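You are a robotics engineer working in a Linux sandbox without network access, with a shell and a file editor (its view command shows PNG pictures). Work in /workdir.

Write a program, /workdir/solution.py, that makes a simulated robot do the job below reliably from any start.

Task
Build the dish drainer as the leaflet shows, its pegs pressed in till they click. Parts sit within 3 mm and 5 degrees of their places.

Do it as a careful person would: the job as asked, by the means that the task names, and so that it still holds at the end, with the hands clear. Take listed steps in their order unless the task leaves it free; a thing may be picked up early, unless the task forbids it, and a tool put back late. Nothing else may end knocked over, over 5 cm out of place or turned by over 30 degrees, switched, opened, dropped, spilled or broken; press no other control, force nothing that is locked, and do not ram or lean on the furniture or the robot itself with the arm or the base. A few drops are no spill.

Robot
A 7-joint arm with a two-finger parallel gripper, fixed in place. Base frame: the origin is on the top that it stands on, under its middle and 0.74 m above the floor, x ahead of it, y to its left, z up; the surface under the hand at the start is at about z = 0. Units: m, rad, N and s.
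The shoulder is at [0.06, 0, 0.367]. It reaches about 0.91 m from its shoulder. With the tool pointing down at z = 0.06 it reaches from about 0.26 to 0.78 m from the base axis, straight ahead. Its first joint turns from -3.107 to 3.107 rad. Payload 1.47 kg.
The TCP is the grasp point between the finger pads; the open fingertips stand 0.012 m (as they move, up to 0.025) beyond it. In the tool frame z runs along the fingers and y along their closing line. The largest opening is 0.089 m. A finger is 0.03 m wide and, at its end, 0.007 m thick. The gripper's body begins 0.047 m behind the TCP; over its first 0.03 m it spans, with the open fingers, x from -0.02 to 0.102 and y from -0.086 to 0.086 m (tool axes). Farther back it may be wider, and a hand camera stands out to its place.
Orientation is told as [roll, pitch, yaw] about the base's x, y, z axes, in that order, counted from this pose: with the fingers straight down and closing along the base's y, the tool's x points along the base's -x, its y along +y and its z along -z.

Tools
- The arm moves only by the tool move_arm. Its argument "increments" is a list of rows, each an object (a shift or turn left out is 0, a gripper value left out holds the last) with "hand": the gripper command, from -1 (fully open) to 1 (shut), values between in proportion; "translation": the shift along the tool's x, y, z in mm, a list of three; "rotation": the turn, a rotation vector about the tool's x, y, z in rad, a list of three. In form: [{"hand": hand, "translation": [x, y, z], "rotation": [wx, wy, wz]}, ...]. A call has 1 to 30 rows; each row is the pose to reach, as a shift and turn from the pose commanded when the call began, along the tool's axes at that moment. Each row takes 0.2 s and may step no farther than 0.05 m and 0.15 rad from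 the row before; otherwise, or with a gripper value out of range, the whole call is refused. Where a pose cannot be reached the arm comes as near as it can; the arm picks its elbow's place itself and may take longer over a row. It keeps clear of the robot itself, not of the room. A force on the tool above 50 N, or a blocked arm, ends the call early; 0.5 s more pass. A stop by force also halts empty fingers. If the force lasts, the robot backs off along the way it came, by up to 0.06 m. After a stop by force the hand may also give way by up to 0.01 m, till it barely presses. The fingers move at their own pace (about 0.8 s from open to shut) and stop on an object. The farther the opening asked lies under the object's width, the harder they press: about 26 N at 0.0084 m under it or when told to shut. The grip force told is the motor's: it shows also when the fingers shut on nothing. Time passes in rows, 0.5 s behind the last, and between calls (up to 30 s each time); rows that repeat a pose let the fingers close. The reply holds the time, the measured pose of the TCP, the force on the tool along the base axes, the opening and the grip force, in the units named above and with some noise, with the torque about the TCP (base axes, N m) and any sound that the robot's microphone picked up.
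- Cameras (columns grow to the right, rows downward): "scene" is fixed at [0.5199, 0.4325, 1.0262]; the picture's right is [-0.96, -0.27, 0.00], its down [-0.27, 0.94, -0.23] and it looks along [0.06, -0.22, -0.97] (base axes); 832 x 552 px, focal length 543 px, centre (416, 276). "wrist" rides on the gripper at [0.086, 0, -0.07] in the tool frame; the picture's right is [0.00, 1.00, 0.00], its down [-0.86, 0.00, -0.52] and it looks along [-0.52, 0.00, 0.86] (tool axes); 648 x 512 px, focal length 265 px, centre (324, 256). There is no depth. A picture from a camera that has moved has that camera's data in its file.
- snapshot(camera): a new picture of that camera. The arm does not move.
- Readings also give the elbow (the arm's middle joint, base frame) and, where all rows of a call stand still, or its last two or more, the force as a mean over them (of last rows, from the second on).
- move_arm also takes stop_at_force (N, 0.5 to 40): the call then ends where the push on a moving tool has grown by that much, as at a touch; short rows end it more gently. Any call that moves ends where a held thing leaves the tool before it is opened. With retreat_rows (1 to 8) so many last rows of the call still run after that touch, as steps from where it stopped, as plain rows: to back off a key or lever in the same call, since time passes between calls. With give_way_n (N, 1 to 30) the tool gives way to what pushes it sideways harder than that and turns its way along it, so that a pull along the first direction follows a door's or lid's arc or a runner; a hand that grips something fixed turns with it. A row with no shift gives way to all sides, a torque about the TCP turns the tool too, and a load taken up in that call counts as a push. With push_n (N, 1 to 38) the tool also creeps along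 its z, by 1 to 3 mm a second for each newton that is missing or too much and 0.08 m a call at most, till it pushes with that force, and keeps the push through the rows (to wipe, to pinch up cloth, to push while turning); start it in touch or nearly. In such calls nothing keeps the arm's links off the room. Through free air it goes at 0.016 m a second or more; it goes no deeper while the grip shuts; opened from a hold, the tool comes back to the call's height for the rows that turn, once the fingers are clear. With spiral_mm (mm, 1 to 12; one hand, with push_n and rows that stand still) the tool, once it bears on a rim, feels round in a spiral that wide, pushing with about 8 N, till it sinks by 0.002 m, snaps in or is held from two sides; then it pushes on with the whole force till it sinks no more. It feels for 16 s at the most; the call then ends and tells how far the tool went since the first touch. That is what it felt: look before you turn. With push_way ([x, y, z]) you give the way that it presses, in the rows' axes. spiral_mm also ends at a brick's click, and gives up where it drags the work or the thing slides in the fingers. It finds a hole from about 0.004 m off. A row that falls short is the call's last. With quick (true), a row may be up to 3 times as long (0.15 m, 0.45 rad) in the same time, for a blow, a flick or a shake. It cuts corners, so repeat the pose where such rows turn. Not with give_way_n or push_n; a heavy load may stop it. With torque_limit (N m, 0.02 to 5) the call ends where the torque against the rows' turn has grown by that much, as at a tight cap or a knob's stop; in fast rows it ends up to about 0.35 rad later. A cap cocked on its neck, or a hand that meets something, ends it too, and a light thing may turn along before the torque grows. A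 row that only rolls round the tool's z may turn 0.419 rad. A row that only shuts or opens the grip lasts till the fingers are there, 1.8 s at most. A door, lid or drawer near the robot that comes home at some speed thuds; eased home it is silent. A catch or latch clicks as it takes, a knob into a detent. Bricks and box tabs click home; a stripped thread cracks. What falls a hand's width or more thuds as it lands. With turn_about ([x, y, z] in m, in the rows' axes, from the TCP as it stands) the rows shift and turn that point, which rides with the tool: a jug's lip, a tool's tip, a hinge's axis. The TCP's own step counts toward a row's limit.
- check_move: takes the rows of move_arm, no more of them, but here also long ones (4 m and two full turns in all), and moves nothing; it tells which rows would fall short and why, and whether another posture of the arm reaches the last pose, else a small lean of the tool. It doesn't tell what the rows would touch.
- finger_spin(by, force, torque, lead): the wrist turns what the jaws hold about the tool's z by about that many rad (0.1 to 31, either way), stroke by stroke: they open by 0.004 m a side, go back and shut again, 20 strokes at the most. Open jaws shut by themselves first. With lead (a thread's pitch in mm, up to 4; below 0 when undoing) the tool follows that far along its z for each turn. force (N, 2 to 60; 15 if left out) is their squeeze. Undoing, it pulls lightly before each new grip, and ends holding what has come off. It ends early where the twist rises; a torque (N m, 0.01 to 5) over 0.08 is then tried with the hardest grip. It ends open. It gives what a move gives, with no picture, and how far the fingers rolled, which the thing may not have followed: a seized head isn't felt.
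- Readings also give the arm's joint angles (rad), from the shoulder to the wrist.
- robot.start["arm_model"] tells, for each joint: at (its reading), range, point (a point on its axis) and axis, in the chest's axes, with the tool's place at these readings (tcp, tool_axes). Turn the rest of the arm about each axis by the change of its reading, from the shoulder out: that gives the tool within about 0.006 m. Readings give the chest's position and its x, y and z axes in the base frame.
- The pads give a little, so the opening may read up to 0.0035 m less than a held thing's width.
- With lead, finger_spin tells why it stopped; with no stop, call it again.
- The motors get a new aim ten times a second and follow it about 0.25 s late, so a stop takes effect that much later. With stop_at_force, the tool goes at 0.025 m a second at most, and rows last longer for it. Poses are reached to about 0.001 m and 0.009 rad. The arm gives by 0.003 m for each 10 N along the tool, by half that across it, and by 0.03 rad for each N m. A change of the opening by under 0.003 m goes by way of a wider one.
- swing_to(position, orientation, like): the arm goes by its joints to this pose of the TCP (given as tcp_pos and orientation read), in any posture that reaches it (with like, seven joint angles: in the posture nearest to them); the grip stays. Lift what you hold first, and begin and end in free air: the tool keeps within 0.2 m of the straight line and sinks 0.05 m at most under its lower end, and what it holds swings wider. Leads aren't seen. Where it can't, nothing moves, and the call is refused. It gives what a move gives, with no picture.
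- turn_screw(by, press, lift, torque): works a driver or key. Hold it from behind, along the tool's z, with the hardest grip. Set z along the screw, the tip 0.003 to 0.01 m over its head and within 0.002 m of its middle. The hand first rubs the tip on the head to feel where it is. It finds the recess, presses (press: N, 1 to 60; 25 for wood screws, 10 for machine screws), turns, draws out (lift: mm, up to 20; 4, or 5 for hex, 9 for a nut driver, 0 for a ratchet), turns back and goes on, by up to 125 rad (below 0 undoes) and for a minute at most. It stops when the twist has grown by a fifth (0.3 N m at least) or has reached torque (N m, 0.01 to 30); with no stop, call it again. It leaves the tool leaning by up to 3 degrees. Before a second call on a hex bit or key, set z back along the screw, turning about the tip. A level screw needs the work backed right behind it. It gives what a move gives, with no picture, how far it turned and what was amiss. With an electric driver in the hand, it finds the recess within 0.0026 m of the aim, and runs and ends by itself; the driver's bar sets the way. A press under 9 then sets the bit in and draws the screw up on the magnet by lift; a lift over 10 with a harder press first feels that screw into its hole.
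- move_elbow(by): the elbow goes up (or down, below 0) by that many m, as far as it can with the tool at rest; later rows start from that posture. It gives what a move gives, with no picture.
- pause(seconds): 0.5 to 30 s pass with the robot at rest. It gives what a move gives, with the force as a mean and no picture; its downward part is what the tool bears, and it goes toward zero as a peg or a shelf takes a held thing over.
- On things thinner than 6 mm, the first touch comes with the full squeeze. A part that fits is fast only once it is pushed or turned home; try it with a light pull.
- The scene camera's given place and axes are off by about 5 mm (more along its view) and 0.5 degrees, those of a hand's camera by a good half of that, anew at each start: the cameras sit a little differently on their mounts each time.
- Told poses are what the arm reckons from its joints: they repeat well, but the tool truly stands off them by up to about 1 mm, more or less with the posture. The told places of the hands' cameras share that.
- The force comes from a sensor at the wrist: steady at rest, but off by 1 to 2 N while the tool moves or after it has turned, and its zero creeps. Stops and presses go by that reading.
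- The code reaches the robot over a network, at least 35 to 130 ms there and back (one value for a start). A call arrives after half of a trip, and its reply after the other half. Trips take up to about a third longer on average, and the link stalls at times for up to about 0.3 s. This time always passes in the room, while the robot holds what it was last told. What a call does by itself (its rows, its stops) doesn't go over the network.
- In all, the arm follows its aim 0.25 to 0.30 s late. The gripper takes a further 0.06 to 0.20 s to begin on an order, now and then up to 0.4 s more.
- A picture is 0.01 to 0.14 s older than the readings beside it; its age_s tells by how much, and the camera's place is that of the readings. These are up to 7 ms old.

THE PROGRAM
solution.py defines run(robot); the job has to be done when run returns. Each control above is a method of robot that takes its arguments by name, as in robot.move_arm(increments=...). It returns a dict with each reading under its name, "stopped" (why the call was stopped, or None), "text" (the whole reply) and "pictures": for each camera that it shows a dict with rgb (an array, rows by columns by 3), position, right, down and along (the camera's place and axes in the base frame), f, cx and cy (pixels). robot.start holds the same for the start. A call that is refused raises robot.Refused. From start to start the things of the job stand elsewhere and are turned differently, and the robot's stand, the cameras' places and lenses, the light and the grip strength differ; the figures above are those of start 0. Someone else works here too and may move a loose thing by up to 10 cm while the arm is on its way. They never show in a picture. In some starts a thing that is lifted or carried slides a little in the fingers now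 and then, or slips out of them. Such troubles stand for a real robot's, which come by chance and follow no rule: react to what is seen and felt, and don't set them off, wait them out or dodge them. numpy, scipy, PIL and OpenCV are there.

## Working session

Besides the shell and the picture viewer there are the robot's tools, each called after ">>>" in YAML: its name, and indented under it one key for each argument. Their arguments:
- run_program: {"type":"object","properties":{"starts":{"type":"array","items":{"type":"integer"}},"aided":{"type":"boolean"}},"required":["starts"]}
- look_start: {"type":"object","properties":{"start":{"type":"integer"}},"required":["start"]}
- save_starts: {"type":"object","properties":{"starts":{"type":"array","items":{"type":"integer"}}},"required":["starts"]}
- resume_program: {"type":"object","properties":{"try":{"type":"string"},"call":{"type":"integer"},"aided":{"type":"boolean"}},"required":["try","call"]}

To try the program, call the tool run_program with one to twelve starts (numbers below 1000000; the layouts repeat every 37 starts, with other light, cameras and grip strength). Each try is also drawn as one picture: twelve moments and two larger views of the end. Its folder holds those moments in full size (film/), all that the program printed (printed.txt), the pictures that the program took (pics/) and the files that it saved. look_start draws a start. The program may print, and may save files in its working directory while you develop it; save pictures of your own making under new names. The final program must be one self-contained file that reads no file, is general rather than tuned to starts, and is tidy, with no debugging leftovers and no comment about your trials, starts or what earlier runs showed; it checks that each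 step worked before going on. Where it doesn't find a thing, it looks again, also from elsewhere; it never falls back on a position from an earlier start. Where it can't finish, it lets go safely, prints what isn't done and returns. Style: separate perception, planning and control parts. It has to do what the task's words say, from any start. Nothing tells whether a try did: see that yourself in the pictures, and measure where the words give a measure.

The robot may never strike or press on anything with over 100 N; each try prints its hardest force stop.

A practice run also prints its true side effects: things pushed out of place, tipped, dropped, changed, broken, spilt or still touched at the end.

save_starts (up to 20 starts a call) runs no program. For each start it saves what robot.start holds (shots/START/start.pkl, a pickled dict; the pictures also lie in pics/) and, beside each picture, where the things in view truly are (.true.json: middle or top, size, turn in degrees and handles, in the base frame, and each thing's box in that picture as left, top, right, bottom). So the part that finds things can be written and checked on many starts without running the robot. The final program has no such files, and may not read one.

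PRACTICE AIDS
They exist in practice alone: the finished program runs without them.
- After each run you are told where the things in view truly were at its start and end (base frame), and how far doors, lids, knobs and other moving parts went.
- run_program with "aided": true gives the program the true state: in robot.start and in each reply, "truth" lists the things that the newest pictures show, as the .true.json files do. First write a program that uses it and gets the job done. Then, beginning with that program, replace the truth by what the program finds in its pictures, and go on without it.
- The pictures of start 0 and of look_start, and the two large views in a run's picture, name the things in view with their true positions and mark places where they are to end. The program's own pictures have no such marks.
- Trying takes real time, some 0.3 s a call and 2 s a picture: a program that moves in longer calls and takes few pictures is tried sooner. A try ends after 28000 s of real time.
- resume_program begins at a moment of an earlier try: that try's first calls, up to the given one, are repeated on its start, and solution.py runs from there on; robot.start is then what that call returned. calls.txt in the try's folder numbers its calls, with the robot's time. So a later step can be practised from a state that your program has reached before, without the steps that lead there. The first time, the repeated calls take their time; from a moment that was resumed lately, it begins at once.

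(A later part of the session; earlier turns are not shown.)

```bash
cd /workdir; cat src/80_job.py; cat dev/hooks.py dev/build.py dev/dv.py dev/sm.py dev/bm.py dev/f.sh
```

```text
class Observer:
    """Takes the camera to where it sees the work, and keeps the scene up to date."""

    SAFE_HEIGHT = 0.38
    FIRST_LOOKS = [(0.58, 0.05), (0.45, 0.25), (0.45, -0.2), (0.42, 0.0), (0.68, 0.2), (0.66, -0.2)]
    # Viewpoints: the tool's offset from the base in m, its yaw, and its lean about x and y in degrees.
    SURVEY = [((0.22, 0.02, 0.19), 180, (0, -14)), ((0.21, 0.03, 0.17), 90, (0, -8)), ((0.0, -0.01, 0.17), 90, (-26, 0)),
              ((-0.17, 0.02, 0.22), 90, (0, 0)), ((-0.19, 0.03, 0.22), 180, (0, 0)), ((-0.17, 0.11, 0.22), 270, (0, 0)),
              ((0.02, 0.05, 0.17), 270, (26, 0)), ((0.02, 0.0, 0.18), 180, (0, 0))]
    INSPECTION = [((-0.04, 0.06, 0.17), 270, (0, 0)), ((0.06, 0.02, 0.17), 180, (0, 0)), ((0.05, 0.0, 0.17), 90, (0, 0))]

    def __init__(self, arm, scene, planner):
        self.arm, self.scene, self.planner = arm, scene, planner

    def look(self):
        return self.arm.look(self.scene.mount)

    def go_to(self, goal):
        """Takes the empty hand to a pose."""
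        arm = self.arm
        over_start, over_goal = self.planner.swing_route(arm.pose, arm.reply["joint angles"], goal, arm.widest)
        if np.abs(over_start - arm.pose).max() > 2 * MM or arm.orders_pending:
            arm.move(over_start)
        arm.swing(over_goal)
        if np.abs(over_goal - goal).max() > 2 * MM:
            arm.move(goal)

    def look_from(self, viewpoints):
        views = []
        self.arm.set_opening(FULL_OPENING)
        for offset, yaw, lean in viewpoints:
            pose = tool_pose(self.scene.base.middle + offset, yaw * DEG, np.array([*lean, 0]) * DEG)
            self.go_to(self.planner.kinematics.within_reach(pose))
            views.append(self.look())
        return views

    def first_survey(self):
        self.arm.move(shifted(self.arm.pose, max(0, self.SAFE_HEIGHT - self.arm.pose[2, 3]) * Z))
        views = []
        for place in self.FIRST_LOOKS:
            self.arm.swing(self.planner.kinematics.within_reach(tool_pose((*place, self.SAFE_HEIGHT - 0.04), math.pi)))
            views.append(self.look())
            if self.scene.find_base(views[-1:]):
                break
        else:
            raise Trouble("the base was not found")
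        views += self.look_from(self.SURVEY)
        if not self.scene.calibrate(views):
            raise Trouble("the base could not be measured")
        for thorough in (False, True):
            self.scene.find_parts(views, (PEG, POT, FIN, RAIL), thorough)
        self.scene.note_holders()

    def survey_again(self):
        views = self.look_from(self.SURVEY)
        self.scene.follow_base(views)
        self.scene.recheck(views)
        for thorough in (False, True):
            self.scene.find_parts(views, (PEG, POT, FIN, RAIL), thorough)

    def inspect(self):
        views = self.look_from(self.INSPECTION)
        self.scene.follow_base(views)
        self.scene.recheck(views)

    def check_placed(self, part, goal):
        """Looks at a part that was just let go, from beside it; tells whether it is about where it was left."""
        arm, scene = self.arm, self.scene
        aside = arm.pose[:3, 1] * [0.05, 0.05, 0] * np.sign(arm.pose[0, 1] + arm.pose[1, 1])
        self.go_to(self.planner.kinematics.within_reach(shifted(arm.pose, aside + 0.015 * Z)))
        views = [self.look()]
        scene.follow_base(views, part)
        part.pose = goal
        return refit(part, views, scene.others(part), freedom((0.7, 0.7, 2.5), 1.2), scene.random) > Scene.LIKELY


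class Handler:
    """Takes a part, carries it and puts it in."""

    def __init__(self, arm, scene, planner, observer):
        self.arm, self.scene, self.planner, self.observer = arm, scene, planner, observer
        self.failed_grips = []

    def take(self, part, grasp):
        """Looks at the part from close by, grips it and lifts it clear of its holder."""
        arm, scene = self.arm, self.scene
        arm.set_opening(grasp.opening)
        self.observer.go_to(backed_off(part.pose @ grasp.entry, grasp.depth + Planner.HOVER))
        before = Body(part.shape, part.pose)
        score = refit(part, [self.observer.look()], scene.others(part), freedom((2, 2, 0.7), (0.7, 0.7, 1.5)), scene.random)
        part.pose = nearest_twin(part.shape, part.pose, before.pose)
        if score < Scene.LIKELY or np.linalg.norm(part.middle - before.middle) > 8 * MM:
            raise Trouble(f"the {part.shape.name} is not where it was")
        target = part.pose @ grasp.entry
        self.failed_grips.append(target)
        arm.move(backed_off(target, grasp.depth + 6 * MM), step=0.01)
        if not arm.feel(target, 10):
            raise Trouble(f"the fingers were held up on their way to the {part.shape.name}")
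        off = inverse(target) @ arm.pose
        arm.close(part, grasp, grasp.hold @ frame(off[:3, 3] * [1, 0, 1], turn(rotvec_of(off[:3, :3]) * Y)))
        self.failed_grips.pop()
        arm.feel(shifted(arm.pose, 0.028 * Z), 35)

    def carry(self, goal):
        """Takes the held part to a pose."""
        arm = self.arm
        tool = arm.tool_for(goal)
        arm.move(*self.planner.carry_route(arm.pose, tool, arm.opening, arm.part), tool, step=0.03)

    def measure_in_hand(self):
        """Finds how the part has slid or turned between the pads."""
        arm, scene, part = self.arm, self.scene, self.arm.part
        views = [self.observer.look()]
        edge_on = part.shape is FIN and arm.grasp.width < 0.01
        leeway = freedom((0.5, 0.6, 2), 0.5, arm.pose[:3, :3]) if edge_on else freedom((2, 0.6, 4), (0.8, 4, 0.8), arm.pose[:3, :3])
        before = part.pose
        if refit(part, views, scene.others(part), leeway, scene.random) < Scene.LIKELY:
            part.pose = before
            raise Trouble(f"the {part.shape.name} can't be made out in the hand")
        part.pose = nearest_twin(part.shape, part.pose, before)
        arm.note_grip()
        scene.follow_base(views, part)

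    def insert(self, seat, like):
        """Lines the held part up over its seat and feels it in; tells how far it stands above it."""
        arm, scene, part = self.arm, self.scene, self.arm.part

        def over_seat(height):
            return shifted(nearest_twin(part.shape, scene.seat_pose(seat), like), height * Z)

        def height():
            return part.pose[2, 3] - over_seat(0)[2, 3]

        self.carry(over_seat(seat.entry + 14 * MM))
        self.measure_in_hand()
        arm.settle(arm.tool_for(over_seat(seat.entry + 4 * MM)))
        arm.clicked = False
        arm.feel(arm.tool_for(over_seat(-1 * MM)), 8)
        if height() > seat.entry - 6 * MM:
            arm.press(-Z, 10, spiral=4)
        if 1.5 * MM < height() < seat.entry - 6 * MM:
            arm.feel(arm.tool_for(over_seat(-6 * MM if part.shape is PEG else -2 * MM)), 20 if part.shape is PEG else 12)
        return height()

    def let_go(self):
        grasp = self.arm.grasp
        self.arm.open(release_opening(grasp))
        self.arm.move(backed_off(self.arm.pose, grasp.depth + Planner.HOVER), step=0.02)

    def press_home(self, peg, seat):
        """Presses on a peg's cap with the shut fingertips till it clicks."""
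        arm = self.arm
        top = apply(self.scene.seat_pose(seat), Z * (PEG.bounds[0, 1, 2] + fingertip_reach(0)))
        touch = tool_pose(top, self.planner.kinematics.yaw_and_lean(arm.pose)[0])
        arm.set_opening(0)
        self.observer.go_to(shifted(touch, 0.025 * Z))
        arm.settle(shifted(touch, 0.014 * Z))
        arm.feel(shifted(touch, -0.01 * Z), 28)
        arm.feel(shifted(touch, 0.035 * Z), 35)

    def seat(self, part, seat, grasp, goal):
        arm = self.arm
        self.take(part, grasp)
        for _ in range(3):
            if self.insert(seat, goal) < seat.entry - 6 * MM:
                break
            arm.feel(shifted(arm.pose, (seat.entry + 8 * MM) * Z), 35)
        else:
            raise Trouble(f"the {part.shape.name} doesn't go in")
        self.let_go()
        part.pose = goal
        if part.shape is PEG and not arm.clicked:
            self.press_home(part, seat)
        if not self.observer.check_placed(part, goal) or not self.scene.sits_in(part, seat):
            raise Trouble(f"the {part.shape.name} is not seated")

    def back_away(self):
        arm = self.arm
        if arm.part:
            arm.feel(shifted(arm.pose, -0.08 * Z), 6)
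        arm.open(min(FULL_OPENING, arm.opening + 12 * MM))
        arm.feel(backed_off(arm.pose, 0.04), 25)


class Builder:
    """Goes through the steps of the leaflet, and looks afresh whenever something goes amiss."""

    TRIES = 5

    def __init__(self, robot):
        kinematics = Kinematics(robot.start)
        self.arm, self.scene = Arm(robot, kinematics), Scene()
        self.planner = Planner(kinematics, self.scene)
        self.observer = Observer(self.arm, self.scene, self.planner)
        self.handler = Handler(self.arm, self.scene, self.planner, self.observer)
        self.troubles = dict.fromkeys(STEPS, 0)

    def next_step(self):
        return next((shape for shape in STEPS if self.scene.open_seats(shape) and self.troubles[shape] < self.TRIES), None)

    def seat_one(self, shape):
        """Seats the handiest loose part, in the open seat that is farthest from it."""
        scene = self.scene
        for part in sorted(scene.loose_parts(shape), key=lambda part: np.linalg.norm(part.middle - scene.base.middle)):
            for seat in sorted(scene.open_seats(shape), key=lambda seat: -np.linalg.norm(scene.seat_pose(seat)[:3, 3] - part.middle)):
                plan = self.planner.pick_and_place(part, scene.seat_pose(seat), self.handler.failed_grips)
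                if plan:
                    return self.handler.seat(part, seat, *plan)
        raise Trouble(f"no {shape.name} can be taken")

    def build(self):
        self.observer.first_survey()
        shaken = False
        while shape := self.next_step():
            try:
                if shaken:
                    self.handler.back_away()
                    self.observer.survey_again()
                    shaken = False
                    continue
                self.seat_one(shape)
                if not self.next_step():
                    self.observer.inspect()
            except Trouble as trouble:
                print(f"{shape.name}s: {trouble}")
                self.troubles[shape] += 1
                shaken = True


def run(robot):
    Builder(robot).build()
# ---------------------------------------------------------------- development hooks
import sys as _sys, time as _time, pickle as _pickle, traceback as _tb, builtins as _bi
_L=open('log.txt','w'); _T0=_time.process_time(); _S={'truth':[],'n':0,'t':0,'calls':0}
_NM={'rail':'slotted rail','fin':'plate fin','pot':'cutlery pot','peg':'cup peg','base':'drainer base'}
def _log(*a): _bi.print('%5.1f c%d cpu%3.0f'%(_S['t'],_S['calls'],_time.process_time()-_T0),*a,file=_L,flush=True)
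def print(*a): _log('PRINT',*a)
def _p(T): return '%s %s'%(np.round(T[:3,3]*1000,1).tolist(),np.round(rotvec_of(T[:3,:3])/DEG,1).tolist())
def _err(b):
    c=[t for t in _S['truth'] if t['name']==_NM.get(b.shape.name)]
    if not c: return ''
    t=min(c,key=lambda t:np.linalg.norm(b.middle-t['centre']))
    return 'err %s tilt %.1f/%s'%(np.round((b.middle-t['centre'])*1000,1).tolist(),math.degrees(math.acos(min(1,b.pose[2,2]))),t['tilt'])
class _Robot:
    def __init__(s,r): s.r=r; s.start=r.start; s.Refused=r.Refused
    def __getattr__(s,n):
        def f(**k):
            r=getattr(s.r,n)(**k); _S['calls']+=1
            if r.get('truth'): _S['truth']=r['truth']
            if 't' in r and r['t'] is not None: _S['t']=r['t']
            if n=='snapshot': _S['n']+=1; _S['pic']=r['pictures']
            elif n!='check_move':
                ex=[l.replace('the force on the tool changed by as much as was asked','FORCE').split('; the commanded')[0][:150] for l in r['text'].split('\n') if not l.startswith(('t:','tcp_pos','orient','ft_','wrist_t','width','gripper_f','joint','elbow','chest','mean')) and l]
                _log('   .',n[:5],len(k.get('increments',[])),{a:b for a,b in k.items() if a in('stop_at_force','push_n','spiral_mm','give_way_n')} or '',r['tcp_pos'],'F',r['ft_force'],'w',r['width'],r['gripper_force'],'q3',r['joint angles'][2],*ex)
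            return r
        return f
_views=[]
def _wrap(owner,name,after,before=None):
    f=owner[name] if isinstance(owner,dict) else getattr(owner,name)
    def g(*a,**k):
        if before: before(*a,**k)
        r=f(*a,**k)
        if after: after(r,*a,**k)
        return r
    if isinstance(owner,dict): owner[name]=g
    else: setattr(owner,name,g)
def _onlook(v,arm,m):
    v.n=len(_views); _views.append(dict(pic=_S['pic']['wrist'],tool=v.tool,w=arm.opening,truth=_S['truth'],call=_S['calls']))
_wrap(Arm,'look',_onlook)
_events=[]
def _state(sc): return dict(mount=sc.mount.error,bodies=[(b.shape.name,b.pose) for b in sc.others() if b is not None],clutter=sc.clutter)
def _pre_refit(b,views,others,*a,**k): _S['pre']=b.pose
def _onrefit(r,b,views,others,leeway,*a,**k):
    d=inverse(_S['pre'])@b.pose
    _events.append(('refit',[v.n for v in views],b.shape.name,_S['pre'],b.pose,[(o.shape.name,o.pose) for o in others],views[0].mount.error,leeway))
    _log('REFIT e%d'%(len(_events)-1),_sys._getframe(2).f_code.co_name,b.shape.name,'%.2f'%r,'d',np.round((b.middle-apply(_S['pre'],b.shape.middle))*1000,1).tolist(),np.round(rotvec_of(d[:3,:3])/DEG,1).tolist(),_err(b))
_wrap(globals(),'refit',_onrefit,_pre_refit)
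_wrap(Scene,'follow_base',lambda r,s,*a,**k:_log('base %.2f'%r,_p(s.base.pose)))
_wrap(Scene,'calibrate',lambda r,s,*a:_log('CALIB',r,_p(s.base.pose),'mount',_p(s.mount.error)))
def _onfind(r,s,views,*a,**k):
    _events.append(('find',[v.n for v in views],_state(s)))
    _log('FOUND e%d'%(len(_events)-1),{sh.name:s.missing(sh) for sh in STEPS if s.missing(sh)})
    key=[(id(b),b.pose.tobytes()) for b in s.parts]
    if key!=_S.get('key'):
        al={(t['name'],tuple(t['centre'])):t for v in views for t in _views[v.n]['truth']}; keep=_S['truth']; _S['truth']=list(al.values())
        for b in s.parts: _log('     ',b.shape.name,'%.2f'%likeness(b,views,s.others(b)),np.round(b.middle*1000).tolist(),_err(b))
        _S['truth']=keep
    _S['key']=key
_wrap(Scene,'find_parts',_onfind)
def _onplan(r,pl,part,goal,*a,**k):
    _events.append(('plan',_state(pl.scene),part.shape.name,part.pose,goal))
    if not r: return _log('NOPLAN e%d'%(len(_events)-1),part.shape.name,_p(part.pose))
    g=r[0]; yl=lambda T:(lambda y,l:(round(y/DEG),np.round(l[:2]/DEG).tolist()))(*pl.kinematics.yaw_and_lean(T))
    _log('PLAN e%d'%(len(_events)-1),part.shape.name,np.round(part.middle*1000).tolist(),'hold',np.round(g.hold[:3,3]*1000).tolist(),'depth %.0f cant %.0f open %.0f'%(g.depth/MM,g.cant/DEG,g.opening/MM),'pick',yl(part.pose@g.entry),'place',yl(r[1]@g.hold))
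_wrap(Planner,'pick_and_place',_onplan)
def _oninspect(r,b):
    out=[]
    for s in SEATS:
        for p in b.scene.parts:
            if b.scene.sits_in(p,s,0.02,0.3):
                o,a=misfit(p,b.scene.seat_pose(s)); out.append('%s%s/%.1f'%(p.shape.name,np.round(o*1000,1).tolist(),a/DEG))
    _log('INSPECT',*out)
_wrap(Observer,'inspect',_oninspect)
_wrap(Handler,'insert',lambda r,b,s,*a,**k:_log('INSERT',s.shape.name,np.round(misfit(b.arm.part,b.scene.seat_pose(s))[0]*1000,1).tolist(),'clicked' if b.arm.clicked else ''))
def _onobs(v,o):
    if o.scene.base is None: return
    for t in _S['truth']:
        c=[b for b in o.scene.others() if _NM.get(b.shape.name)==t['name']]
        if c and t['name']!='drainer base' and not o.arm.part:
            d=min(np.linalg.norm(b.middle-t['centre']) for b in c); k=(t['name'],tuple(t['centre']))
            if d>0.009 and k not in _S: _S[k]=1; _log('TRUTH elsewhere',t['name'],t['centre'],t['yaw'],t['tilt'])
_wrap(Observer,'look',_onobs)
_run=run
def run(robot):
    try: _run(_Robot(robot))
    except Exception: _log(_tb.format_exc()); _bi.print(_tb.format_exc()[-600:])
    finally: _log('END'); _pickle.dump((_views,_events,{k:v for k,v in robot.start.items() if k!='pictures'}),open('dump.pkl','wb'))
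import glob,sys
def source(): return ''.join(open(f).read() for f in sorted(glob.glob('/workdir/src/*.py'))).rstrip()+'\n'
if __name__=='__main__':
    s=source(); open('/workdir/dev/sol.py','w').write(s)
    if len(sys.argv)>1:
        open('/workdir/solution.py','w').write(s if sys.argv[1]=='final' else s+'\n\n'+open('/workdir/dev/'+sys.argv[1]).read())
import sys,pickle,glob,time,json,os
sys.path.insert(0,'/workdir/dev')
import build; open('/workdir/dev/sol.py','w').write(build.source())
import sol
from sol import *
from PIL import Image
np.set_printoptions(precision=4,suppress=True,linewidth=170)
_s=pickle.load(open('/workdir/shots/0/start.pkl','rb'))
def campose(p): return frame(p['position'],Rotation.from_matrix(np.column_stack([p[k] for k in ('right','down','along')])).as_matrix())
CAM=inverse(frame(_s['tcp_pos'],Rotation.from_euler('xyz',_s['orientation']).as_matrix()@FINGERS_DOWN))@campose(_s['pictures']['wrist'])
def mkview(p,mount,w=0.0888):
    v=View(p,campose(p)@inverse(CAM),w,mount); v.raw=p['rgb']; return v
def draw(view,bodies,others=None,k=2,mask=False,crop=None):
    im=cv2.resize(view.raw if hasattr(view,'raw') else view.rgb.astype(np.uint8),None,fx=k,fy=k,interpolation=cv2.INTER_CUBIC)
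    if mask:
        m=cv2.resize(view.free.reshape(view.rgb.shape[:2]).astype(np.uint8),None,fx=k,fy=k,interpolation=0); im[m==0]=im[m==0]*0.7+[0,0,70]
    for b in bodies:
        if b.shape.edges is None: continue
        t=Trace(b,view,[o for o in (bodies if others is None else others) if o is not b],3)
        ok=(t.weights*np.exp(-0.5*(t.offsets/0.9)**2)).max(axis=1) if len(t.index) else []
        for p,o in zip(t.pixels,ok):
            q=((p+0.5)*k-0.5)*16; cv2.circle(im,(int(q[0]),int(q[1])),20,(0,255,0) if o>0.5 else (255,0,0),-1,cv2.LINE_AA,4)
    if crop: im=im[crop[1]*k:crop[3]*k,crop[0]*k:crop[2]*k]
    return im
def sheet(ims,cols=2,f='/tmp/a.jpg'):
    h=max(i.shape[0] for i in ims); w=max(i.shape[1] for i in ims)
    M=np.zeros((h*((len(ims)+cols-1)//cols),w*cols,3),np.uint8)
    for n,i in enumerate(ims): M[n//cols*h:n//cols*h+i.shape[0],n%cols*w:n%cols*w+i.shape[1]]=i
    Image.fromarray(M).save(f,quality=90)
def show(T): return '%s %s'%(np.round(T[:3,3]*1000,2),np.round(rotvec_of(T[:3,:3])/DEG,2))
def nominal(by):
    B=[Body(BASE,frame((0.53,by,0.023)))]
    B+=[Body(RAIL,frame((x,by,0.008),turn(Z*90*DEG))) for x in (0.33,0.272)]
    B+=[Body(FIN,frame((0.734+0.034*k,by+0.015,0.017))) for k in range(5)]
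    B+=[Body(POT,frame((0.198,by-0.025,0.008)))]
    B+=[Body(PEG,frame((0.43-0.058*k,by+0.152,0.008))) for k in range(5)]
    return B
def dimfit(make,p0,poses,views,others,blurs=(3,2,1.3,0.8,0.8),sig=3,boxes=None):
    """make(p)->edges array; fits p (mm) with bodies fixed at poses"""
    p=np.array(p0,float)
    def body(p,T):
        s=Shape.__new__(Shape); s.edges=make(p); s.boxes=boxes if boxes is not None else np.array([box((900,901),(0,1),(0,1))]); s.middle=np.zeros(3); return Body(s,T)
    for blur in blurs:
        N=np.eye(len(p))/sig**2; r=-(p-p0)/sig**2; sup=np.zeros(2)
        for T in poses:
            b=body(p,T); oth=[o for o in others if np.abs(o.pose-T).max()>1e-9]
            bs=[body(p+1e-4*e,T) for e in np.eye(len(p))]
            for v in views:
                t=Trace(b,v,oth,math.ceil(2.5*blur))
                if not len(t.index): continue
                miss,w,_,_=t.equations(blur); sup+=t.support()
                eye=apply(inverse(T),v.pose[:3,3])
                J=np.array([((v.project(apply(T,outline_samples(x.shape,eye)[0][t.index]))[0]-t.pixels)*t.normals).sum(1)/1e-4 for x in bs]).T
                N+=(J.T*w)@J; r-=(J.T*w)@miss
        p=p+np.linalg.solve(N,r)
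    return np.round(p,2),round(sup[0]/sup[1],2)
def jointmount(B,V,m,n=4):
    for blur in (2,1.3,0.8,0.8)[:n]:
        N=np.eye(6)*1e3; r=np.zeros(6)
        for b in B:
            for v in V:
                t=Trace(b,v,[o for o in B if o is not b],math.ceil(2.5*blur))
                miss,w,_,J=t.equations(blur); N+=(J.T*w)@J; r-=(J.T*w)@miss
        d=np.linalg.solve(N,r); m.error=m.error@frame(d[:3],turn(d[3:]))
def survey(s,run='008'):
    S=pickle.load(open(f'/workdir/runs/{run}_start{s}/shots.pkl','rb')); m=Mount()
    V=[mkview(x[2]['pictures']['wrist'],m) for x in S]
    T={}
    for x in S:
        for t in x[2]['truth']: T[(t['name'],tuple(t['centre']))]=t
    return V,m,list(T.values())

SH={s.name:s for s in (BASE,RAIL,FIN,POT,PEG,COMB,PEG_HOLDER)}
class Run:
    def __init__(s,name):
        d=glob.glob(f'/workdir/runs/{name}')[0]; s.raw,s.events,s.start=pickle.load(open(d+'/dump.pkl','rb')); s.mount=Mount(); s.cache={}
        for e in s.events:
            if e[0]=='find': s.mount.error=e[2]['mount']; break
    def view(s,n):
        if n not in s.cache:
            x=s.raw[n]; v=View(x['pic'],x['tool'],x['w'],s.mount); v.raw=x['pic']['rgb']; v.n=n; v.truth=x['truth']; s.cache[n]=v
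        return s.cache[n]
    def bycall(s,*c): return [s.view(n) for n,x in enumerate(s.raw) if any(a<=x['call']<=b for a,b in [k if isinstance(k,tuple) else (k,k) for k in c])]
    def scene(s,e):
        ev=s.events[e]; st=ev[2] if ev[0]=='find' else ev[1]; sc=Scene(); sc.mount=s.mount; sc.clutter=st['clutter']
        for n,T in st['bodies']:
            b=Body(SH[n],T)
            if n=='base': sc.base=b
            elif b.shape in STEPS: sc.parts.append(b)
            else: sc.holders.append(b)
        return sc
    def refit(s,e):
        _,ns,n,pre,post,oth,m,lee=s.events[e]
        return [s.view(i) for i in ns],Body(SH[n],pre),Body(SH[n],post),[Body(SH[a],T) for a,T in oth],lee
"""summary of a batch: python sm.py 010"""
import sys,glob,re
for d in sorted(glob.glob(f'/workdir/runs/{sys.argv[1]}_*'),key=lambda d:int(d.split('start')[1])):
    try: L=open(d+'/log.txt').read().split('\n')
    except OSError: print(d,'no log'); continue
    print('==',d.split('_')[-1],[l for l in L if l.endswith('END')])
    n=0
    for l in L:
        if re.search('PRINT|NOPLAN|TRUTH|leant|blocked|out of reach|Error|thud|pop|FOUND e\d+ \{.+\}|stops so',l):
            n+=1
            if n<=int(sys.argv[2]) if len(sys.argv)>2 else 12: print('  ',re.sub(r'cpu *\d+ ','',l)[:210])
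"""when did the base move"""
import sys,glob,pickle
for d in sorted(glob.glob(f'/workdir/runs/{sys.argv[1]}_*'),key=lambda d:int(d.split('start')[1])):
    raw=pickle.load(open(d+'/dump.pkl','rb'))[0]; last=None; out=[]; lc=0
    for x in raw:
        for t in x['truth']:
            if t['name']=='drainer base':
                c=t['centre']
                if last and max(abs(c[0]-last[0]),abs(c[1]-last[1]))>0.0015: out.append('c%d-%d(%d,%d)'%(lc,x['call'],round((c[0]-last[0])*1000),round((c[1]-last[1])*1000))); last=c
                last=last or c; lc=x['call']
    print(d.split('_')[-1],*out[:7])
f () 
{ 
    awk -v a=$2 -v b=$3 '{c=substr($2,2)+0} c>=a&&c<=b' $1/log.txt | sed 's/cpu *[0-9]* *\(\. \)\?//; s/stop_at_force/sf/; s/move_/m/' | cut -c1-${4:-200}
}
```

View /workdir/start0/pics/000_scene.png

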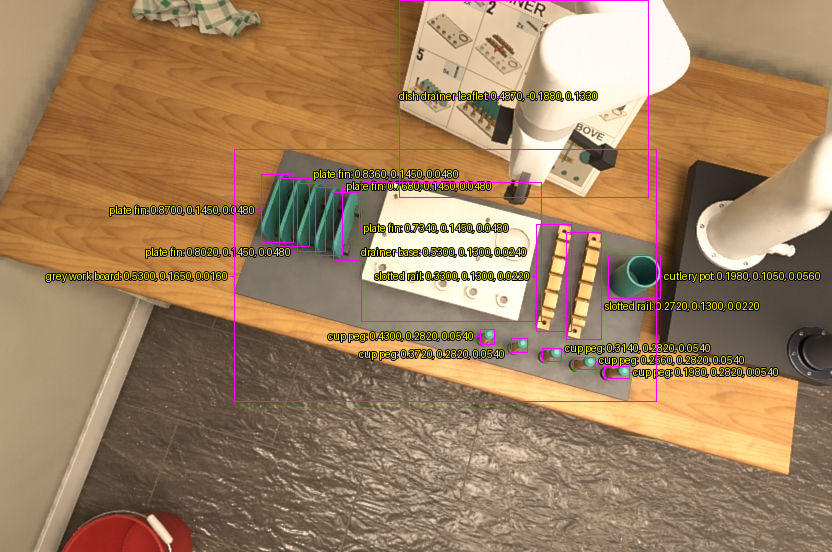

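```bash
cd /workdir/runs; grep -h "PLAN" 010_start{0,1,3,5,6,22}/log.txt | grep fin | sed 's/cpu *[0-9]* //' | cut -c1-200 | head -60
```

```text
 92.0 c57 PLAN e10 fin [733.0, 145.0, 47.0] hold [0.0, 0.0, 64.0] depth 30 cant 0 open 17 pick (270, [-0.0, -0.0]) place (270, [0.0, 0.0])
115.1 c74 PLAN e14 fin [768.0, 145.0, 47.0] hold [0.0, -20.0, 64.0] depth 30 cant 0 open 17 pick (270, [0.0, -0.0]) place (270, [0.0, 0.0])
138.9 c91 PLAN e18 fin [802.0, 145.0, 47.0] hold [0.0, 0.0, 73.0] depth 21 cant -8 open 20 pick (270, [0.0, -8.0]) place (270, [0.0, 0.0])
163.0 c109 PLAN e22 fin [835.0, 146.0, 48.0] hold [0.0, -20.0, 79.0] depth 15 cant -16 open 22 pick (270, [-1.0, -16.0]) place (270, [0.0, 0.0])
186.5 c126 PLAN e26 fin [869.0, 145.0, 48.0] hold [0.0, 0.0, 79.0] depth 15 cant -29 open 26 pick (270, [-0.0, -29.0]) place (270, [0.0, 0.0])
 88.7 c57 PLAN e10 fin [734.0, 95.0, 46.0] hold [0.0, 0.0, 64.0] depth 30 cant 0 open 17 pick (270, [0.0, -0.0]) place (270, [0.0, 0.0])
111.2 c73 PLAN e14 fin [768.0, 95.0, 46.0] hold [0.0, 0.0, 64.0] depth 30 cant 0 open 17 pick (270, [0.0, -0.0]) place (270, [0.0, 0.0])
132.9 c90 PLAN e18 fin [803.0, 95.0, 46.0] hold [0.0, 0.0, 73.0] depth 21 cant -8 open 20 pick (270, [-0.0, -8.0]) place (270, [0.0, 0.0])
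154.3 c107 PLAN e22 fin [839.0, 96.0, 47.0] hold [0.0, 0.0, 73.0] depth 21 cant -12 open 22 pick (270, [-1.0, -16.0]) place (270, [0.0, 0.0])
191.3 c136 PLAN e26 fin [837.0, 96.0, 46.0] hold [0.0, 0.0, 79.0] depth 15 cant -16 open 22 pick (270, [-0.0, -16.0]) place (270, [0.0, 0.0])
214.7 c153 PLAN e30 fin [871.0, 96.0, 46.0] hold [0.0, 0.0, 79.0] depth 15 cant -26 open 25 pick (270, [-0.0, -26.0]) place (270, [0.0, 0.0])
 97.4 c60 PLAN e10 fin [734.0, 45.0, 47.0] hold [0.0, 0.0, 64.0] depth 30 cant 0 open 17 pick (270, [-0.0, -0.0]) place (270, [0.0, 0.0])
120.0 c77 PLAN e14 fin [768.0, 45.0, 47.0] hold [0.0, 0.0, 64.0] depth 30 cant 0 open 17 pick (270, [-0.0, -0.0]) place (270, [0.0, 0.0])
143.6 c95 PLAN e18 fin [802.0, 45.0, 47.0] hold [0.0, 0.0, 73.0] depth 21 cant -8 open 20 pick (270, [-0.0, -8.0]) place (270, [0.0, 0.0])
167.0 c112 PLAN e22 fin [839.0, 45.0, 47.0] hold [0.0, 0.0, 73.0] depth 21 cant -12 open 22 pick (270, [-1.0, -16.0]) place (270, [0.0, 0.0])
212.8 c145 PLAN e26 fin [867.0, 44.0, 47.0] hold [0.0, 0.0, 79.0] depth 15 cant -23 open 24 pick (270, [-0.0, -23.0]) place (270, [0.0, 0.0])
263.2 c176 PLAN e30 fin [867.0, 41.0, 47.0] hold [0.0, 0.0, 79.0] depth 15 cant -23 open 24 pick (270, [-0.0, -23.0]) place (270, [0.0, 0.0])
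162.4 c80 PLAN e11 fin [734.0, 45.0, 47.0] hold [0.0, 0.0, 64.0] depth 30 cant 0 open 17 pick (270, [0.0, -0.0]) place (269, [0.0, 0.0])
192.1 c97 PLAN e15 fin [768.0, 45.0, 47.0] hold [0.0, 0.0, 64.0] depth 30 cant 0 open 17 pick (270, [0.0, -0.0]) place (269, [0.0, 0.0])
216.9 c114 PLAN e19 fin [802.0, 45.0, 47.0] hold [0.0, 0.0, 73.0] depth 21 cant -8 open 20 pick (270, [-0.0, -8.0]) place (269, [0.0, 0.0])
241.5 c132 PLAN e23 fin [838.0, 45.0, 47.0] hold [0.0, 0.0, 73.0] depth 21 cant -12 open 22 pick (270, [-0.0, -15.0]) place (269, [0.0, 0.0])
290.4 c165 PLAN e27 fin [612.0, -3.0, 82.0] hold [0.0, 0.0, 64.0] depth 30 cant 0 open 17 pick (269, [-0.0, -0.0]) place (269, [0.0, 0.0])
314.3 c182 PLAN e31 fin [868.0, 44.0, 48.0] hold [0.0, 0.0, 79.0] depth 15 cant -23 open 24 pick (270, [0.0, -23.0]) place (269, [0.0, 0.0])
357.8 c213 PLAN e35 fin [863.0, 44.0, 47.0] hold [0.0, 0.0, 79.0] depth 15 cant -20 open 23 pick (270, [-0.0, -20.0]) place (269, [0.0, 0.0])
 90.1 c59 PLAN e10 fin [735.0, 95.0, 48.0] hold [0.0, 0.0, 64.0] depth 30 cant 0 open 17 pick (270, [0.0, -0.0]) place (270, [0.0, 0.0])
113.3 c76 PLAN e14 fin [768.0, 94.0, 48.0] hold [0.0, 0.0, 64.0] depth 30 cant 0 open 17 pick (270, [0.0, -0.0]) place (270, [0.0, 0.0])
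138.1 c94 PLAN e18 fin [802.0, 95.0, 48.0] hold [0.0, 0.0, 73.0] depth 21 cant -8 open 20 pick (270, [-0.0, -9.0]) place (270, [0.0, 0.0])
161.3 c111 PLAN e22 fin [838.0, 95.0, 49.0] hold [0.0, 0.0, 73.0] depth 21 cant -12 open 22 pick (270, [-1.0, -15.0]) place (270, [0.0, 0.0])
508.1 c276 PLAN e41 fin [516.0, 43.0, 66.0] hold [0.0, 0.0, 79.0] depth 15 cant 0 open 17 pick (269, [0.0, -0.0]) place (269, [0.0, 0.0])
575.4 c315 PLAN e46 fin [550.0, 43.0, 65.0] hold [0.0, 0.0, 64.0] depth 30 cant 0 open 17 pick (269, [0.0, -0.0]) place (269, [0.0, 0.0])
703.9 c365 NOPLAN e53 fin [483.0, 43.7, 34.2] [0.1, -0.4, -0.6]
703.9 c365 PLAN e54 fin [483.0, 44.0, 65.0] hold [0.0, 0.0, 64.0] depth 30 cant 0 open 17 pick (269, [0.0, -0.0]) place (269, [0.0, 0.0])
778.9 c400 NOPLAN e59 fin [682.1, 41.3, 42.1] [-0.3, 93.1, 0.7]
778.9 c400 NOPLAN e60 fin [682.1, 41.3, 42.1] [-0.3, 93.1, 0.7]
778.9 c400 NOPLAN e61 fin [682.1, 41.3, 42.1] [-0.3, 93.1, 0.7]
778.9 c400 NOPLAN e62 fin [682.1, 41.3, 42.1] [-0.3, 93.1, 0.7]
778.9 c400 NOPLAN e63 fin [682.1, 41.3, 42.1] [-0.3, 93.1, 0.7]
778.9 c400 PLAN e64 fin [851.0, 87.0, 48.0] hold [0.0, 0.0, 79.0] depth 15 cant -20 open 23 pick (270, [-0.0, -20.0]) place (269, [0.0, 0.0])
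 91.9 c60 PLAN e10 fin [735.0, 144.0, 48.0] hold [0.0, 0.0, 64.0] depth 30 cant 0 open 17 pick (270, [-0.0, -0.0]) place (270, [0.0, 0.0])
115.2 c77 PLAN e14 fin [769.0, 144.0, 48.0] hold [0.0, 0.0, 64.0] depth 30 cant -4 open 19 pick (270, [-0.0, -4.0]) place (270, [0.0, 0.0])
138.7 c94 PLAN e18 fin [803.0, 144.0, 48.0] hold [0.0, 0.0, 79.0] depth 15 cant -8 open 19 pick (270, [-0.0, -8.0]) place (270, [0.0, 0.0])
159.4 c110 PLAN e22 fin [839.0, 145.0, 48.0] hold [0.0, 0.0, 79.0] depth 15 cant -16 open 22 pick (270, [-1.0, -20.0]) place (270, [0.0, 0.0])
182.9 c128 PLAN e26 fin [871.0, 144.0, 47.0] hold [0.0, 0.0, 79.0] depth 15 cant -29 open 26 pick (270, [-0.0, -29.0]) place (270, [0.0, 0.0])
224.9 c160 NOPLAN e30 fin [965.3, 145.5, 3.2] [0.5, -83.4, 0.9]
260.6 c183 NOPLAN e33 fin [965.7, 145.5, 3.3] [0.2, -83.6, 0.8]
290.8 c206 NOPLAN e36 fin [965.2, 145.4, 3.0] [0.4, -83.2, 0.9]
322.5 c229 NOPLAN e39 fin [965.3, 145.6, 3.5] [0.7, -83.5, 0.9]
```

```bash
cd /workdir/runs; . ../dev/f.sh; grep -n "PLAN" 010_start0/log.txt | cut -c1-120; f 010_start0 95 150 170
```

```text
32: 31.5 c24 cpu 17 PLAN e2 rail [329.0, 130.0, 21.0] hold [0.0, 0.0, 31.0] depth 22 cant 0 open 38 pick (270, [-0.0, 1.
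53: 68.8 c41 cpu 18 PLAN e6 rail [272.0, 130.0, 22.0] hold [51.0, 0.0, 31.0] depth 22 cant 0 open 38 pick (90, [-0.0, 1.
73: 92.0 c57 cpu 19 PLAN e10 fin [733.0, 145.0, 47.0] hold [0.0, 0.0, 64.0] depth 30 cant 0 open 17 pick (270, [-0.0, -0
94:115.1 c74 cpu 21 PLAN e14 fin [768.0, 145.0, 47.0] hold [0.0, -20.0, 64.0] depth 30 cant 0 open 17 pick (270, [0.0, -
115:138.9 c91 cpu 22 PLAN e18 fin [802.0, 145.0, 47.0] hold [0.0, 0.0, 73.0] depth 21 cant -8 open 20 pick (270, [0.0, -
137:163.0 c109 cpu 24 PLAN e22 fin [835.0, 146.0, 48.0] hold [0.0, -20.0, 79.0] depth 15 cant -16 open 22 pick (270, [-1
158:186.5 c126 cpu 26 PLAN e26 fin [869.0, 145.0, 48.0] hold [0.0, 0.0, 79.0] depth 15 cant -29 open 26 pick (270, [-0.0
179:208.3 c143 cpu 29 PLAN e30 pot [197.0, 105.0, 55.0] hold [-0.0, -0.0, 73.0] depth 44 cant 0 open 82 pick (225, [-16.
200:232.6 c160 cpu 31 PLAN e34 peg [430.0, 282.0, 53.0] hold [0.0, 0.0, 85.0] depth 44 cant 0 open 32 pick (210, [0.0, -
249:282.7 c197 cpu 35 PLAN e39 peg [372.0, 282.0, 53.0] hold [0.0, 0.0, 85.0] depth 44 cant 0 open 32 pick (225, [0.0, 0
271:309.9 c215 cpu 37 PLAN e43 peg [314.0, 282.0, 53.0] hold [0.0, 0.0, 85.0] depth 44 cant 0 open 32 pick (225, [-0.0, 
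293:333.7 c233 cpu 38 PLAN e47 peg [256.0, 282.0, 53.0] hold [0.0, 0.0, 85.0] depth 44 cant 0 open 32 pick (240, [-0.0, 
343:384.6 c271 cpu 43 PLAN e52 peg [198.0, 282.0, 53.0] hold [0.0, 0.0, 85.0] depth 44 cant 0 open 32 pick (240, [-0.0, 
144.8 c95 REFIT e19 take fin 0.85 d [0.2, -0.4, 0.0] [0.0, 0.4, 0.0] err [-0.1, -0.1, -1.0] tilt 0.1/0
146.8 c96 m 2  [0.7957, 0.1445, 0.1145] F [0.1, 0.0, 0.1] w 0.02 0.1 q3 0.017
148.6 c97 m 6 {'sf': 10} [0.7991, 0.1455, 0.0897] F [0.1, -0.3, -0.2] w 0.02 0.1 q3 0.017
149.8 c98 m 1  [0.796, 0.1455, 0.089] F [-4.7, -0.1, 2.2] w 0.0064 25.2 q3 0.019
151.8 c99 m 6 {'sf': 35} [0.7991, 0.1449, 0.1172] F [-0.3, 0.0, -0.6] w 0.0061 25.2 q3 0.016
155.1 c100 m 13  [0.5693, 0.1003, 0.1373] F [-0.1, 0.1, -0.5] w 0.0061 24.9 q3 0.031
155.1 c101 REFIT e20 measure_in_hand fin 0.65 d [0.3, -1.1, -3.5] [0.7, -0.7, 0.5] err [0.7, -0.6, -5.2] tilt 1.1/0
155.1 c101 base 0.64 [529.6, 130.0, 22.4] [0.0, 0.0, -0.0]
156.1 c102 m 1  [0.5707, 0.1011, 0.1313] F [-0.2, -0.1, -0.6] w 0.0061 25.1 q3 0.023
156.9 c103 m 1  [0.5697, 0.1009, 0.1325] F [-0.2, 0.0, -0.4] w 0.0061 25.0 q3 0.026
158.5 c104 m 5 {'sf': 8} [0.5703, 0.1009, 0.1095] F [1.0, -1.9, 0.1] w 0.0061 24.9 q3 0.023
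158.5 c104 INSERT fin [0.5, -0.7, -2.1] 
160.0 c105 m 1  [0.5698, 0.1021, 0.1102] F [-0.2, -0.1, 0.0] w 0.0179 0.1 q3 0.03
161.0 c106 m 2  [0.5704, 0.1026, 0.1492] F [-0.1, -0.4, -0.1] w 0.0179 0.0 q3 0.037
161.9 c107 m 1  [0.5705, 0.1027, 0.1642] F [0.0, 0.0, 0.0] w 0.0179 0.0 q3 0.038
163.0 c108 swing 0  [0.6207, 0.1017, 0.164] F [0.4, -0.2, 0.0] w 0.0179 0.1 q3 0.037
163.0 c109 base 0.61 [529.5, 130.1, 22.4] [0.0, 0.0, 0.0]
163.0 c109 REFIT e21 check_placed fin 0.76 d [-0.3, -0.4, 0.1] [0.2, -0.2, -0.3] err [-0.8, -0.3, -0.9] tilt 0.3/0
163.0 c109 PLAN e22 fin [835.0, 146.0, 48.0] hold [0.0, -20.0, 79.0] depth 15 cant -16 open 22 pick (270, [-1.0, -16.0]) place (270, [0.0, 0.0])
165.9 c110 m 1  [0.6203, 0.1019, 0.164] F [0.1, -0.4, 0.0] w 0.0221 0.0 q3 0.037
167.8 c111 swing 0  [0.8214, 0.1269, 0.1634] F [0.4, -0.1, 0.1] w 0.0221 0.0 q3 0.019
169.6 c112 m 1  [0.8216, 0.1256, 0.1276] F [0.4, -0.3, 0.1] w 0.0221 0.1 q3 0.014
169.6 c113 REFIT e23 take fin 0.80 d [0.5, -0.7, -0.3] [0.4, -0.0, 0.2] err [-0.0, -0.1, -0.3] tilt 0.2/0
171.6 c114 m 2  [0.826, 0.1256, 0.117] F [0.0, 0.0, 0.0] w 0.0221 0.1 q3 0.016
173.2 c115 m 5 {'sf': 10} [0.8308, 0.1249, 0.0953] F [0.3, -0.2, 0.3] w 0.0221 0.0 q3 0.026
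174.4 c116 m 1  [0.8285, 0.125, 0.0952] F [-4.3, -0.2, 1.5] w 0.0088 26.1 q3 0.028
176.2 c117 m 6 {'sf': 35} [0.8301, 0.1245, 0.1223] F [-0.5, 0.4, -0.6] w 0.0061 24.8 q3 0.03
179.7 c118 m 13  [0.604, 0.0795, 0.1444] F [-0.6, 0.1, -0.5] w 0.0061 25.1 q3 0.063
179.7 c119 REFIT e24 measure_in_hand fin 0.70 d [-0.5, 0.1, -3.8] [0.5, -0.6, -0.1] err [-0.4, -0.2, -3.7] tilt 1.0/1
179.7 c119 base 0.59 [529.6, 130.1, 22.4] [0.0, 0.0, -0.0]
180.7 c120 m 1  [0.6043, 0.0788, 0.1378] F [-0.5, 0.0, -0.6] w 0.0061 25.3 q3 0.056
182.3 c121 m 5 {'sf': 8} [0.6045, 0.0797, 0.1165] F [0.1, -0.4, -0.3] w 0.0061 25.5 q3 0.054
182.3 c121 INSERT fin [-0.2, 0.1, -1.0] 
183.5 c122 m 1  [0.6045, 0.0797, 0.1164] F [0.1, -0.1, 0.2] w 0.0179 0.1 q3 0.056
184.5 c123 m 2  [0.605, 0.0795, 0.1487] F [-0.1, -0.1, -0.2] w 0.0179 0.1 q3 0.063
185.4 c124 m 1  [0.6053, 0.0798, 0.1634] F [-0.1, -0.1, -0.1] w 0.0179 0.1 q3 0.065
186.5 c125 swing 0  [0.655, 0.0796, 0.1636] F [-0.1, 0.0, 0.1] w 0.0179 0.0 q3 0.024
186.5 c126 base 0.69 [529.8, 130.0, 22.5] [0.0, 0.0, -0.0]
186.5 c126 REFIT e25 check_placed fin 0.82 d [-0.2, -0.2, -0.6] [-0.1, -0.2, 0.0] err [-0.7, -0.2, -1.4] tilt 0.2/0
186.5 c126 PLAN e26 fin [869.0, 145.0, 48.0] hold [0.0, 0.0, 79.0] depth 15 cant -29 open 26 pick (270, [-0.0, -29.0]) place (270, [0.0, 0.0])
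189.3 c127 m 1  [0.6546, 0.0797, 0.1635] F [0.0, -0.1, 0.0] w 0.0259 0.0 q3 0.024
190.8 c128 swing 0  [0.8449, 0.1455, 0.1641] F [0.4, -0.1, 0.3] w 0.0259 0.1 q3 -0.047
191.8 c129 m 2  [0.8449, 0.1458, 0.1226] F [0.3, 0.1, 0.6] w 0.0259 0.1 q3 -0.052
191.8 c130 REFIT e27 take fin 0.74 d [1.0, -0.4, -0.3] [0.2, -0.0, 0.3] err [0.2, 0.0, -0.4] tilt 0.1/0
193.0 c131 m 2  [0.852, 0.1455, 0.1119] F [0.5, 0.0, 0.2] w 0.0259 0.0 q3 -0.038
194.6 c132 m 5 {'sf': 10} [0.8614, 0.1449, 0.0948] F [0.3, -0.1, 0.2] w 0.0259 0.1 q3 -0.04
195.8 c133 m 1  [0.8599, 0.1451, 0.0947] F [-4.3, -0.5, 2.2] w 0.012 26.2 q3 -0.035
197.6 c134 m 6 {'sf': 35} [0.8611, 0.1444, 0.1224] F [-0.1, 0.0, -0.1] w 0.0061 25.1 q3 -0.03
201.0 c135 m 13  [0.6368, 0.0998, 0.1442] F [-0.5, 0.1, -0.8] w 0.0061 25.3 q3 0.052
201.0 c136 REFIT e28 measure_in_hand fin 0.70 d [0.1, -1.7, -5.0] [-0.5, -0.6, 0.0] err [0.0, -1.8, -3.3] tilt 0.9/1
201.0 c136 base 0.56 [529.9, 129.9, 22.4] [0.0, 0.0, -0.0]
202.0 c137 m 1  [0.6391, 0.1, 0.1396] F [-0.6, 0.1, -0.6] w 0.0061 25.2 q3 0.059
203.6 c138 m 5 {'sf': 8} [0.6388, 0.0983, 0.1191] F [0.0, -2.4, 0.3] w 0.0061 24.8 q3 0.059
203.6 c138 INSERT fin [0.3, -1.8, -0.6] 
205.2 c139 m 1  [0.6382, 0.1, 0.1186] F [-0.1, -0.1, -0.2] w 0.0179 0.0 q3 0.065
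206.2 c140 m 2  [0.6386, 0.1003, 0.1513] F [-0.4, 0.2, -0.2] w 0.0179 0.1 q3 0.07
207.1 c141 m 1  [0.6389, 0.1005, 0.1661] F [-0.2, 0.0, -0.3] w 0.0179 0.1 q3 0.073
208.3 c142 swing 0  [0.6888, 0.1, 0.1661] F [-0.2, 0.1, 0.3] w 0.0179 0.1 q3 0.023
208.3 c143 base 0.64 [529.8, 130.0, 22.2] [0.0, 0.0, 0.0]
208.3 c143 REFIT e29 check_placed fin 0.82 d [-0.5, -0.0, -0.3] [0.2, -0.1, 0.0] err [-0.7, -0.1, -1.1] tilt 0.2/0
208.3 c143 PLAN e30 pot [197.0, 105.0, 55.0] hold [-0.0, -0.0, 73.0] depth 44 cant 0 open 82 pick (225, [-16.0, 16.0]) place (180, [-0.0, 22.0])
211.6 c144 m 1  [0.6885, 0.1001, 0.1662] F [-0.2, 0.1, 0.0] w 0.0816 0.0 q3 0.023
214.0 c145 swing 0  [0.2143, 0.121, 0.1659] F [-0.8, 0.7, -0.7] w 0.0816 0.0 q3 -0.016
214.8 c146 m 1  [0.2149, 0.1221, 0.1386] F [-0.8, 0.8, -1.2] w 0.0816 0.0 q3 -0.01
214.8 c147 REFIT e31 take pot 0.77 d [0.1, -0.7, -0.4] [-0.2, -0.6, 0.5] err [-0.4, -0.5, -1.0] tilt 0.3/0
216.0 c148 m 2  [0.2108, 0.1171, 0.1277] F [-0.9, 0.6, -0.8] w 0.0816 0.1 q3 -0.007
218.8 c149 m 11 {'sf': 10} [0.198, 0.1047, 0.0808] F [0.2, 0.3, -0.3] w 0.0816 0.1 q3 -0.007
220.6 c150 m 1  [0.1978, 0.1045, 0.0807] F [0.2, 0.0, 0.3] w 0.0579 26.2 q3 -0.007
```

```bash
cd /workdir/runs; . ../dev/f.sh; for s in 3 5 8 22 12; do echo == $s; grep -B5 -A1 "slipped" 010_start$s/log.txt | sed 's/cpu *[0-9]* *\(\. \)\?//; s/stop_at_force/sf/; s/move_/m/' | cut -c1-230 | head -16; done
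```

```text
== 3
226.6 c149 REFIT e27 take fin 0.79 d [0.3, -0.2, -0.1] [0.1, 0.1, 0.1] err [0.4, -0.4, -1.1] tilt 0.2/0
228.0 c150 m 2  [0.8522, 0.0439, 0.1131] F [0.4, 0.2, 0.1] w 0.0237 0.0 q3 0.009
229.6 c151 m 5 {'sf': 10} [0.8607, 0.0435, 0.0937] F [-0.4, 0.2, 0.1] w 0.0237 0.1 q3 0.005
230.8 c152 m 1  [0.8585, 0.0438, 0.0942] F [-4.7, -0.3, 2.2] w 0.0112 28.1 q3 0.007
233.0 c153 m 6 {'sf': 35} [0.8604, 0.044, 0.1215] F [-0.1, 0.0, 0.1] w 0.0 22.7 q3 0.009 stopped in row 6: the held thing left the tool
233.0 c153 PRINT fins: it slipped out of the fingers
234.2 c154 m 1  [0.8603, 0.0441, 0.1222] F [0.0, 0.0, -0.1] w 0.012 0.1 q3 0.009
== 5
320.7 c186 REFIT e32 take fin 0.76 d [-5.0, -0.2, -0.7] [0.4, -0.2, 0.3] err [0.4, 0.1, -0.5] tilt 0.6/0
322.9 c187 m 2  [0.8478, 0.0434, 0.1114] F [0.5, 0.3, -0.1] w 0.0239 0.1 q3 0.031
324.5 c188 m 4 {'sf': 10} [0.8565, 0.0435, 0.095] F [0.2, -0.3, 0.2] w 0.0239 0.0 q3 0.024
325.8 c189 m 1  [0.8552, 0.0435, 0.0952] F [-3.4, -0.4, 1.7] w 0.011 20.5 q3 0.024
327.7 c190 m 6 {'sf': 35} [0.8563, 0.043, 0.1228] F [0.4, 0.0, -0.4] w 0.0 17.6 q3 0.028
327.7 c190 PRINT fins: it slipped out of the fingers
329.1 c191 m 1  [0.8567, 0.0435, 0.1225] F [0.3, 0.2, -0.2] w 0.0122 0.2 q3 0.028
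== 8
147.1 c97 m 2  [0.797, 0.0944, 0.1173] F [-0.2, 0.1, 0.9] w 0.0198 0.1 q3 0.01
149.0 c98 m 6 {'sf': 10} [0.8001, 0.0946, 0.0899] F [0.0, 0.0, 0.1] w 0.0198 0.1 q3 0.019
150.2 c99 m 1  [0.7961, 0.0947, 0.0891] F [-8.9, -0.7, 3.0] w 0.0068 27.1 q3 0.019
152.1 c100 m 6 {'sf': 35} [0.7992, 0.0947, 0.1164] F [0.1, 0.1, -0.2] w 0.0061 26.7 q3 0.021
154.2 c101 m 13  [0.7364, 0.0819, 0.15] F [0.0, -0.9, 0.4] w 0.0 22.5 q3 0.037 stopped in row 7: the held thing left the tool
154.2 c101 PRINT fins: it slipped out of the fingers
155.2 c102 m 1  [0.7366, 0.0819, 0.1499] F [0.2, -0.1, 0.2] w 0.0122 0.1 q3 0.037
== 22
189.8 c133 m 2  [0.8514, 0.1435, 0.111] F [0.2, -0.2, -0.5] w 0.026 0.1 q3 -0.044
191.4 c134 m 5 {'sf': 10} [0.8623, 0.1438, 0.094] F [-0.1, 0.1, 0.2] w 0.026 0.2 q3 -0.044
192.6 c135 m 1  [0.8605, 0.1439, 0.0939] F [-4.9, -0.7, 2.3] w 0.0129 27.3 q3 -0.044
194.5 c136 m 6 {'sf': 35} [0.8622, 0.1442, 0.1219] F [0.2, 0.5, -0.6] w 0.0059 25.9 q3 -0.042
196.6 c137 m 13  [0.796, 0.1315, 0.1571] F [0.3, 0.4, 0.5] w 0.0 21.6 q3 0.002 stopped in row 7: the held thing left the tool
196.6 c137 PRINT fins: it slipped out of the fingers
197.8 c138 m 1  [0.7959, 0.1316, 0.1555] F [0.4, 0.1, 0.3] w 0.012 0.0 q3 0.002
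== 12
112.0 c72 REFIT e11 take rail 0.81 d [-0.3, -0.1, -0.2] [-0.5, 0.1, -0.1] err [-0.3, -0.1, -0.4] tilt 0.6/0
113.3 c73 m 2  [0.3361, -0.0181, 0.0663] F [0.1, 0.0, 0.0] w 0.0376 0.1 q3 0.007
115.1 c74 m 6 {'sf': 10} [0.3366, -0.018, 0.0389] F [-0.2, -0.2, -0.3] w 0.0376 0.0 q3 -0.023
116.3 c75 m 1  [0.3365, -0.0179, 0.039] F [0.2, 0.1, -0.4] w 0.0221 27.6 q3 -0.023
118.1 c76 m 6 {'sf': 35} [0.3362, -0.0178, 0.0665] F [0.1, 0.1, -0.1] w 0.0172 1.6 q3 0.014
118.1 c76 PRINT rails: it slipped out of the fingers
119.3 c77 m 1  [0.3361, -0.0178, 0.0664] F [-0.1, 0.1, 0.0] w 0.0297 0.1 q3 0.014
```

```bash
cd /workdir/runs; ls 010_start3; head -5 010_start3/calls.txt; grep -rhoE "(stopped|the commanded)[^|]{0,260}" 00[3-9]*/*.txt 010*/calls.txt 2>/dev/null | sed -E 's/[0-9]+(\.[0-9]+)?/N/g' | sort | uniq -c | sort -rn | head -30 | cut -c1-330
```

```text
calls.txt
dump.pkl
film
film.png
log.txt
pics
printed.txt
solution.py
1 1.0 s move_arm
2 4.6 s swing_to
3 4.7 s snapshot
4 7.5 s swing_to
5 9.0 s move_arm
    160 stopped in row N: the force on the tool changed by as much as was asked; the commanded pose now lies on the row's line, as far along as the tool got
    147 stopped in row N: the force on the tool changed by as much a']
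     12 stopped in row N: the force on the tool changed by as much as was asked; the commanded pose now lies on the row's line, as far along as the tool got ["stopped in row N: the force on the tool changed by as much as was asked; the commanded pose now lies on the row's li
      9 stopped in row N: the force on the tool changed by as much as was asked; the commanded pose now lies on the ro
      5 stopped', 'text', 'every row is in reach', 'truth', 'pictures']
      3 stopped', 'text', 'would fall short', 'truth', 'pictures']
      3 stopped in row N: the held thing left the tool; the commanded pose is now the measured one
      2 stopped in row N: the held thing left the tool; the commande']
      2 stopped in row N: the arm was blocked (arm near the robot's body); the commanded pose is now the measured one
      2 stopped in row N: the arm was blocked (arm near the robot's "]
      2 stopped in row N: it sank and bears again, or is held from two sides; the commanded pose is now the measured o
      1 stopped', 'text', 't', 'tcp_pos', 'orientation', 'ft_force', 'wrist_torque', 'width', 'gripper_force', 'joint angles', 'elbow', "joints allow a turn about the tool's z of", 'chest position', 'chest axes', 'truth', 'pictures']) []
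      1 stopped in row N: the force on the tool changed by as much as was asked; the commanded pose now lies on the row's line, as far along as the tool got ['heard: snap', "stopped in row N: the force on the tool changed by as much as was asked; the commanded pose now lies 
```

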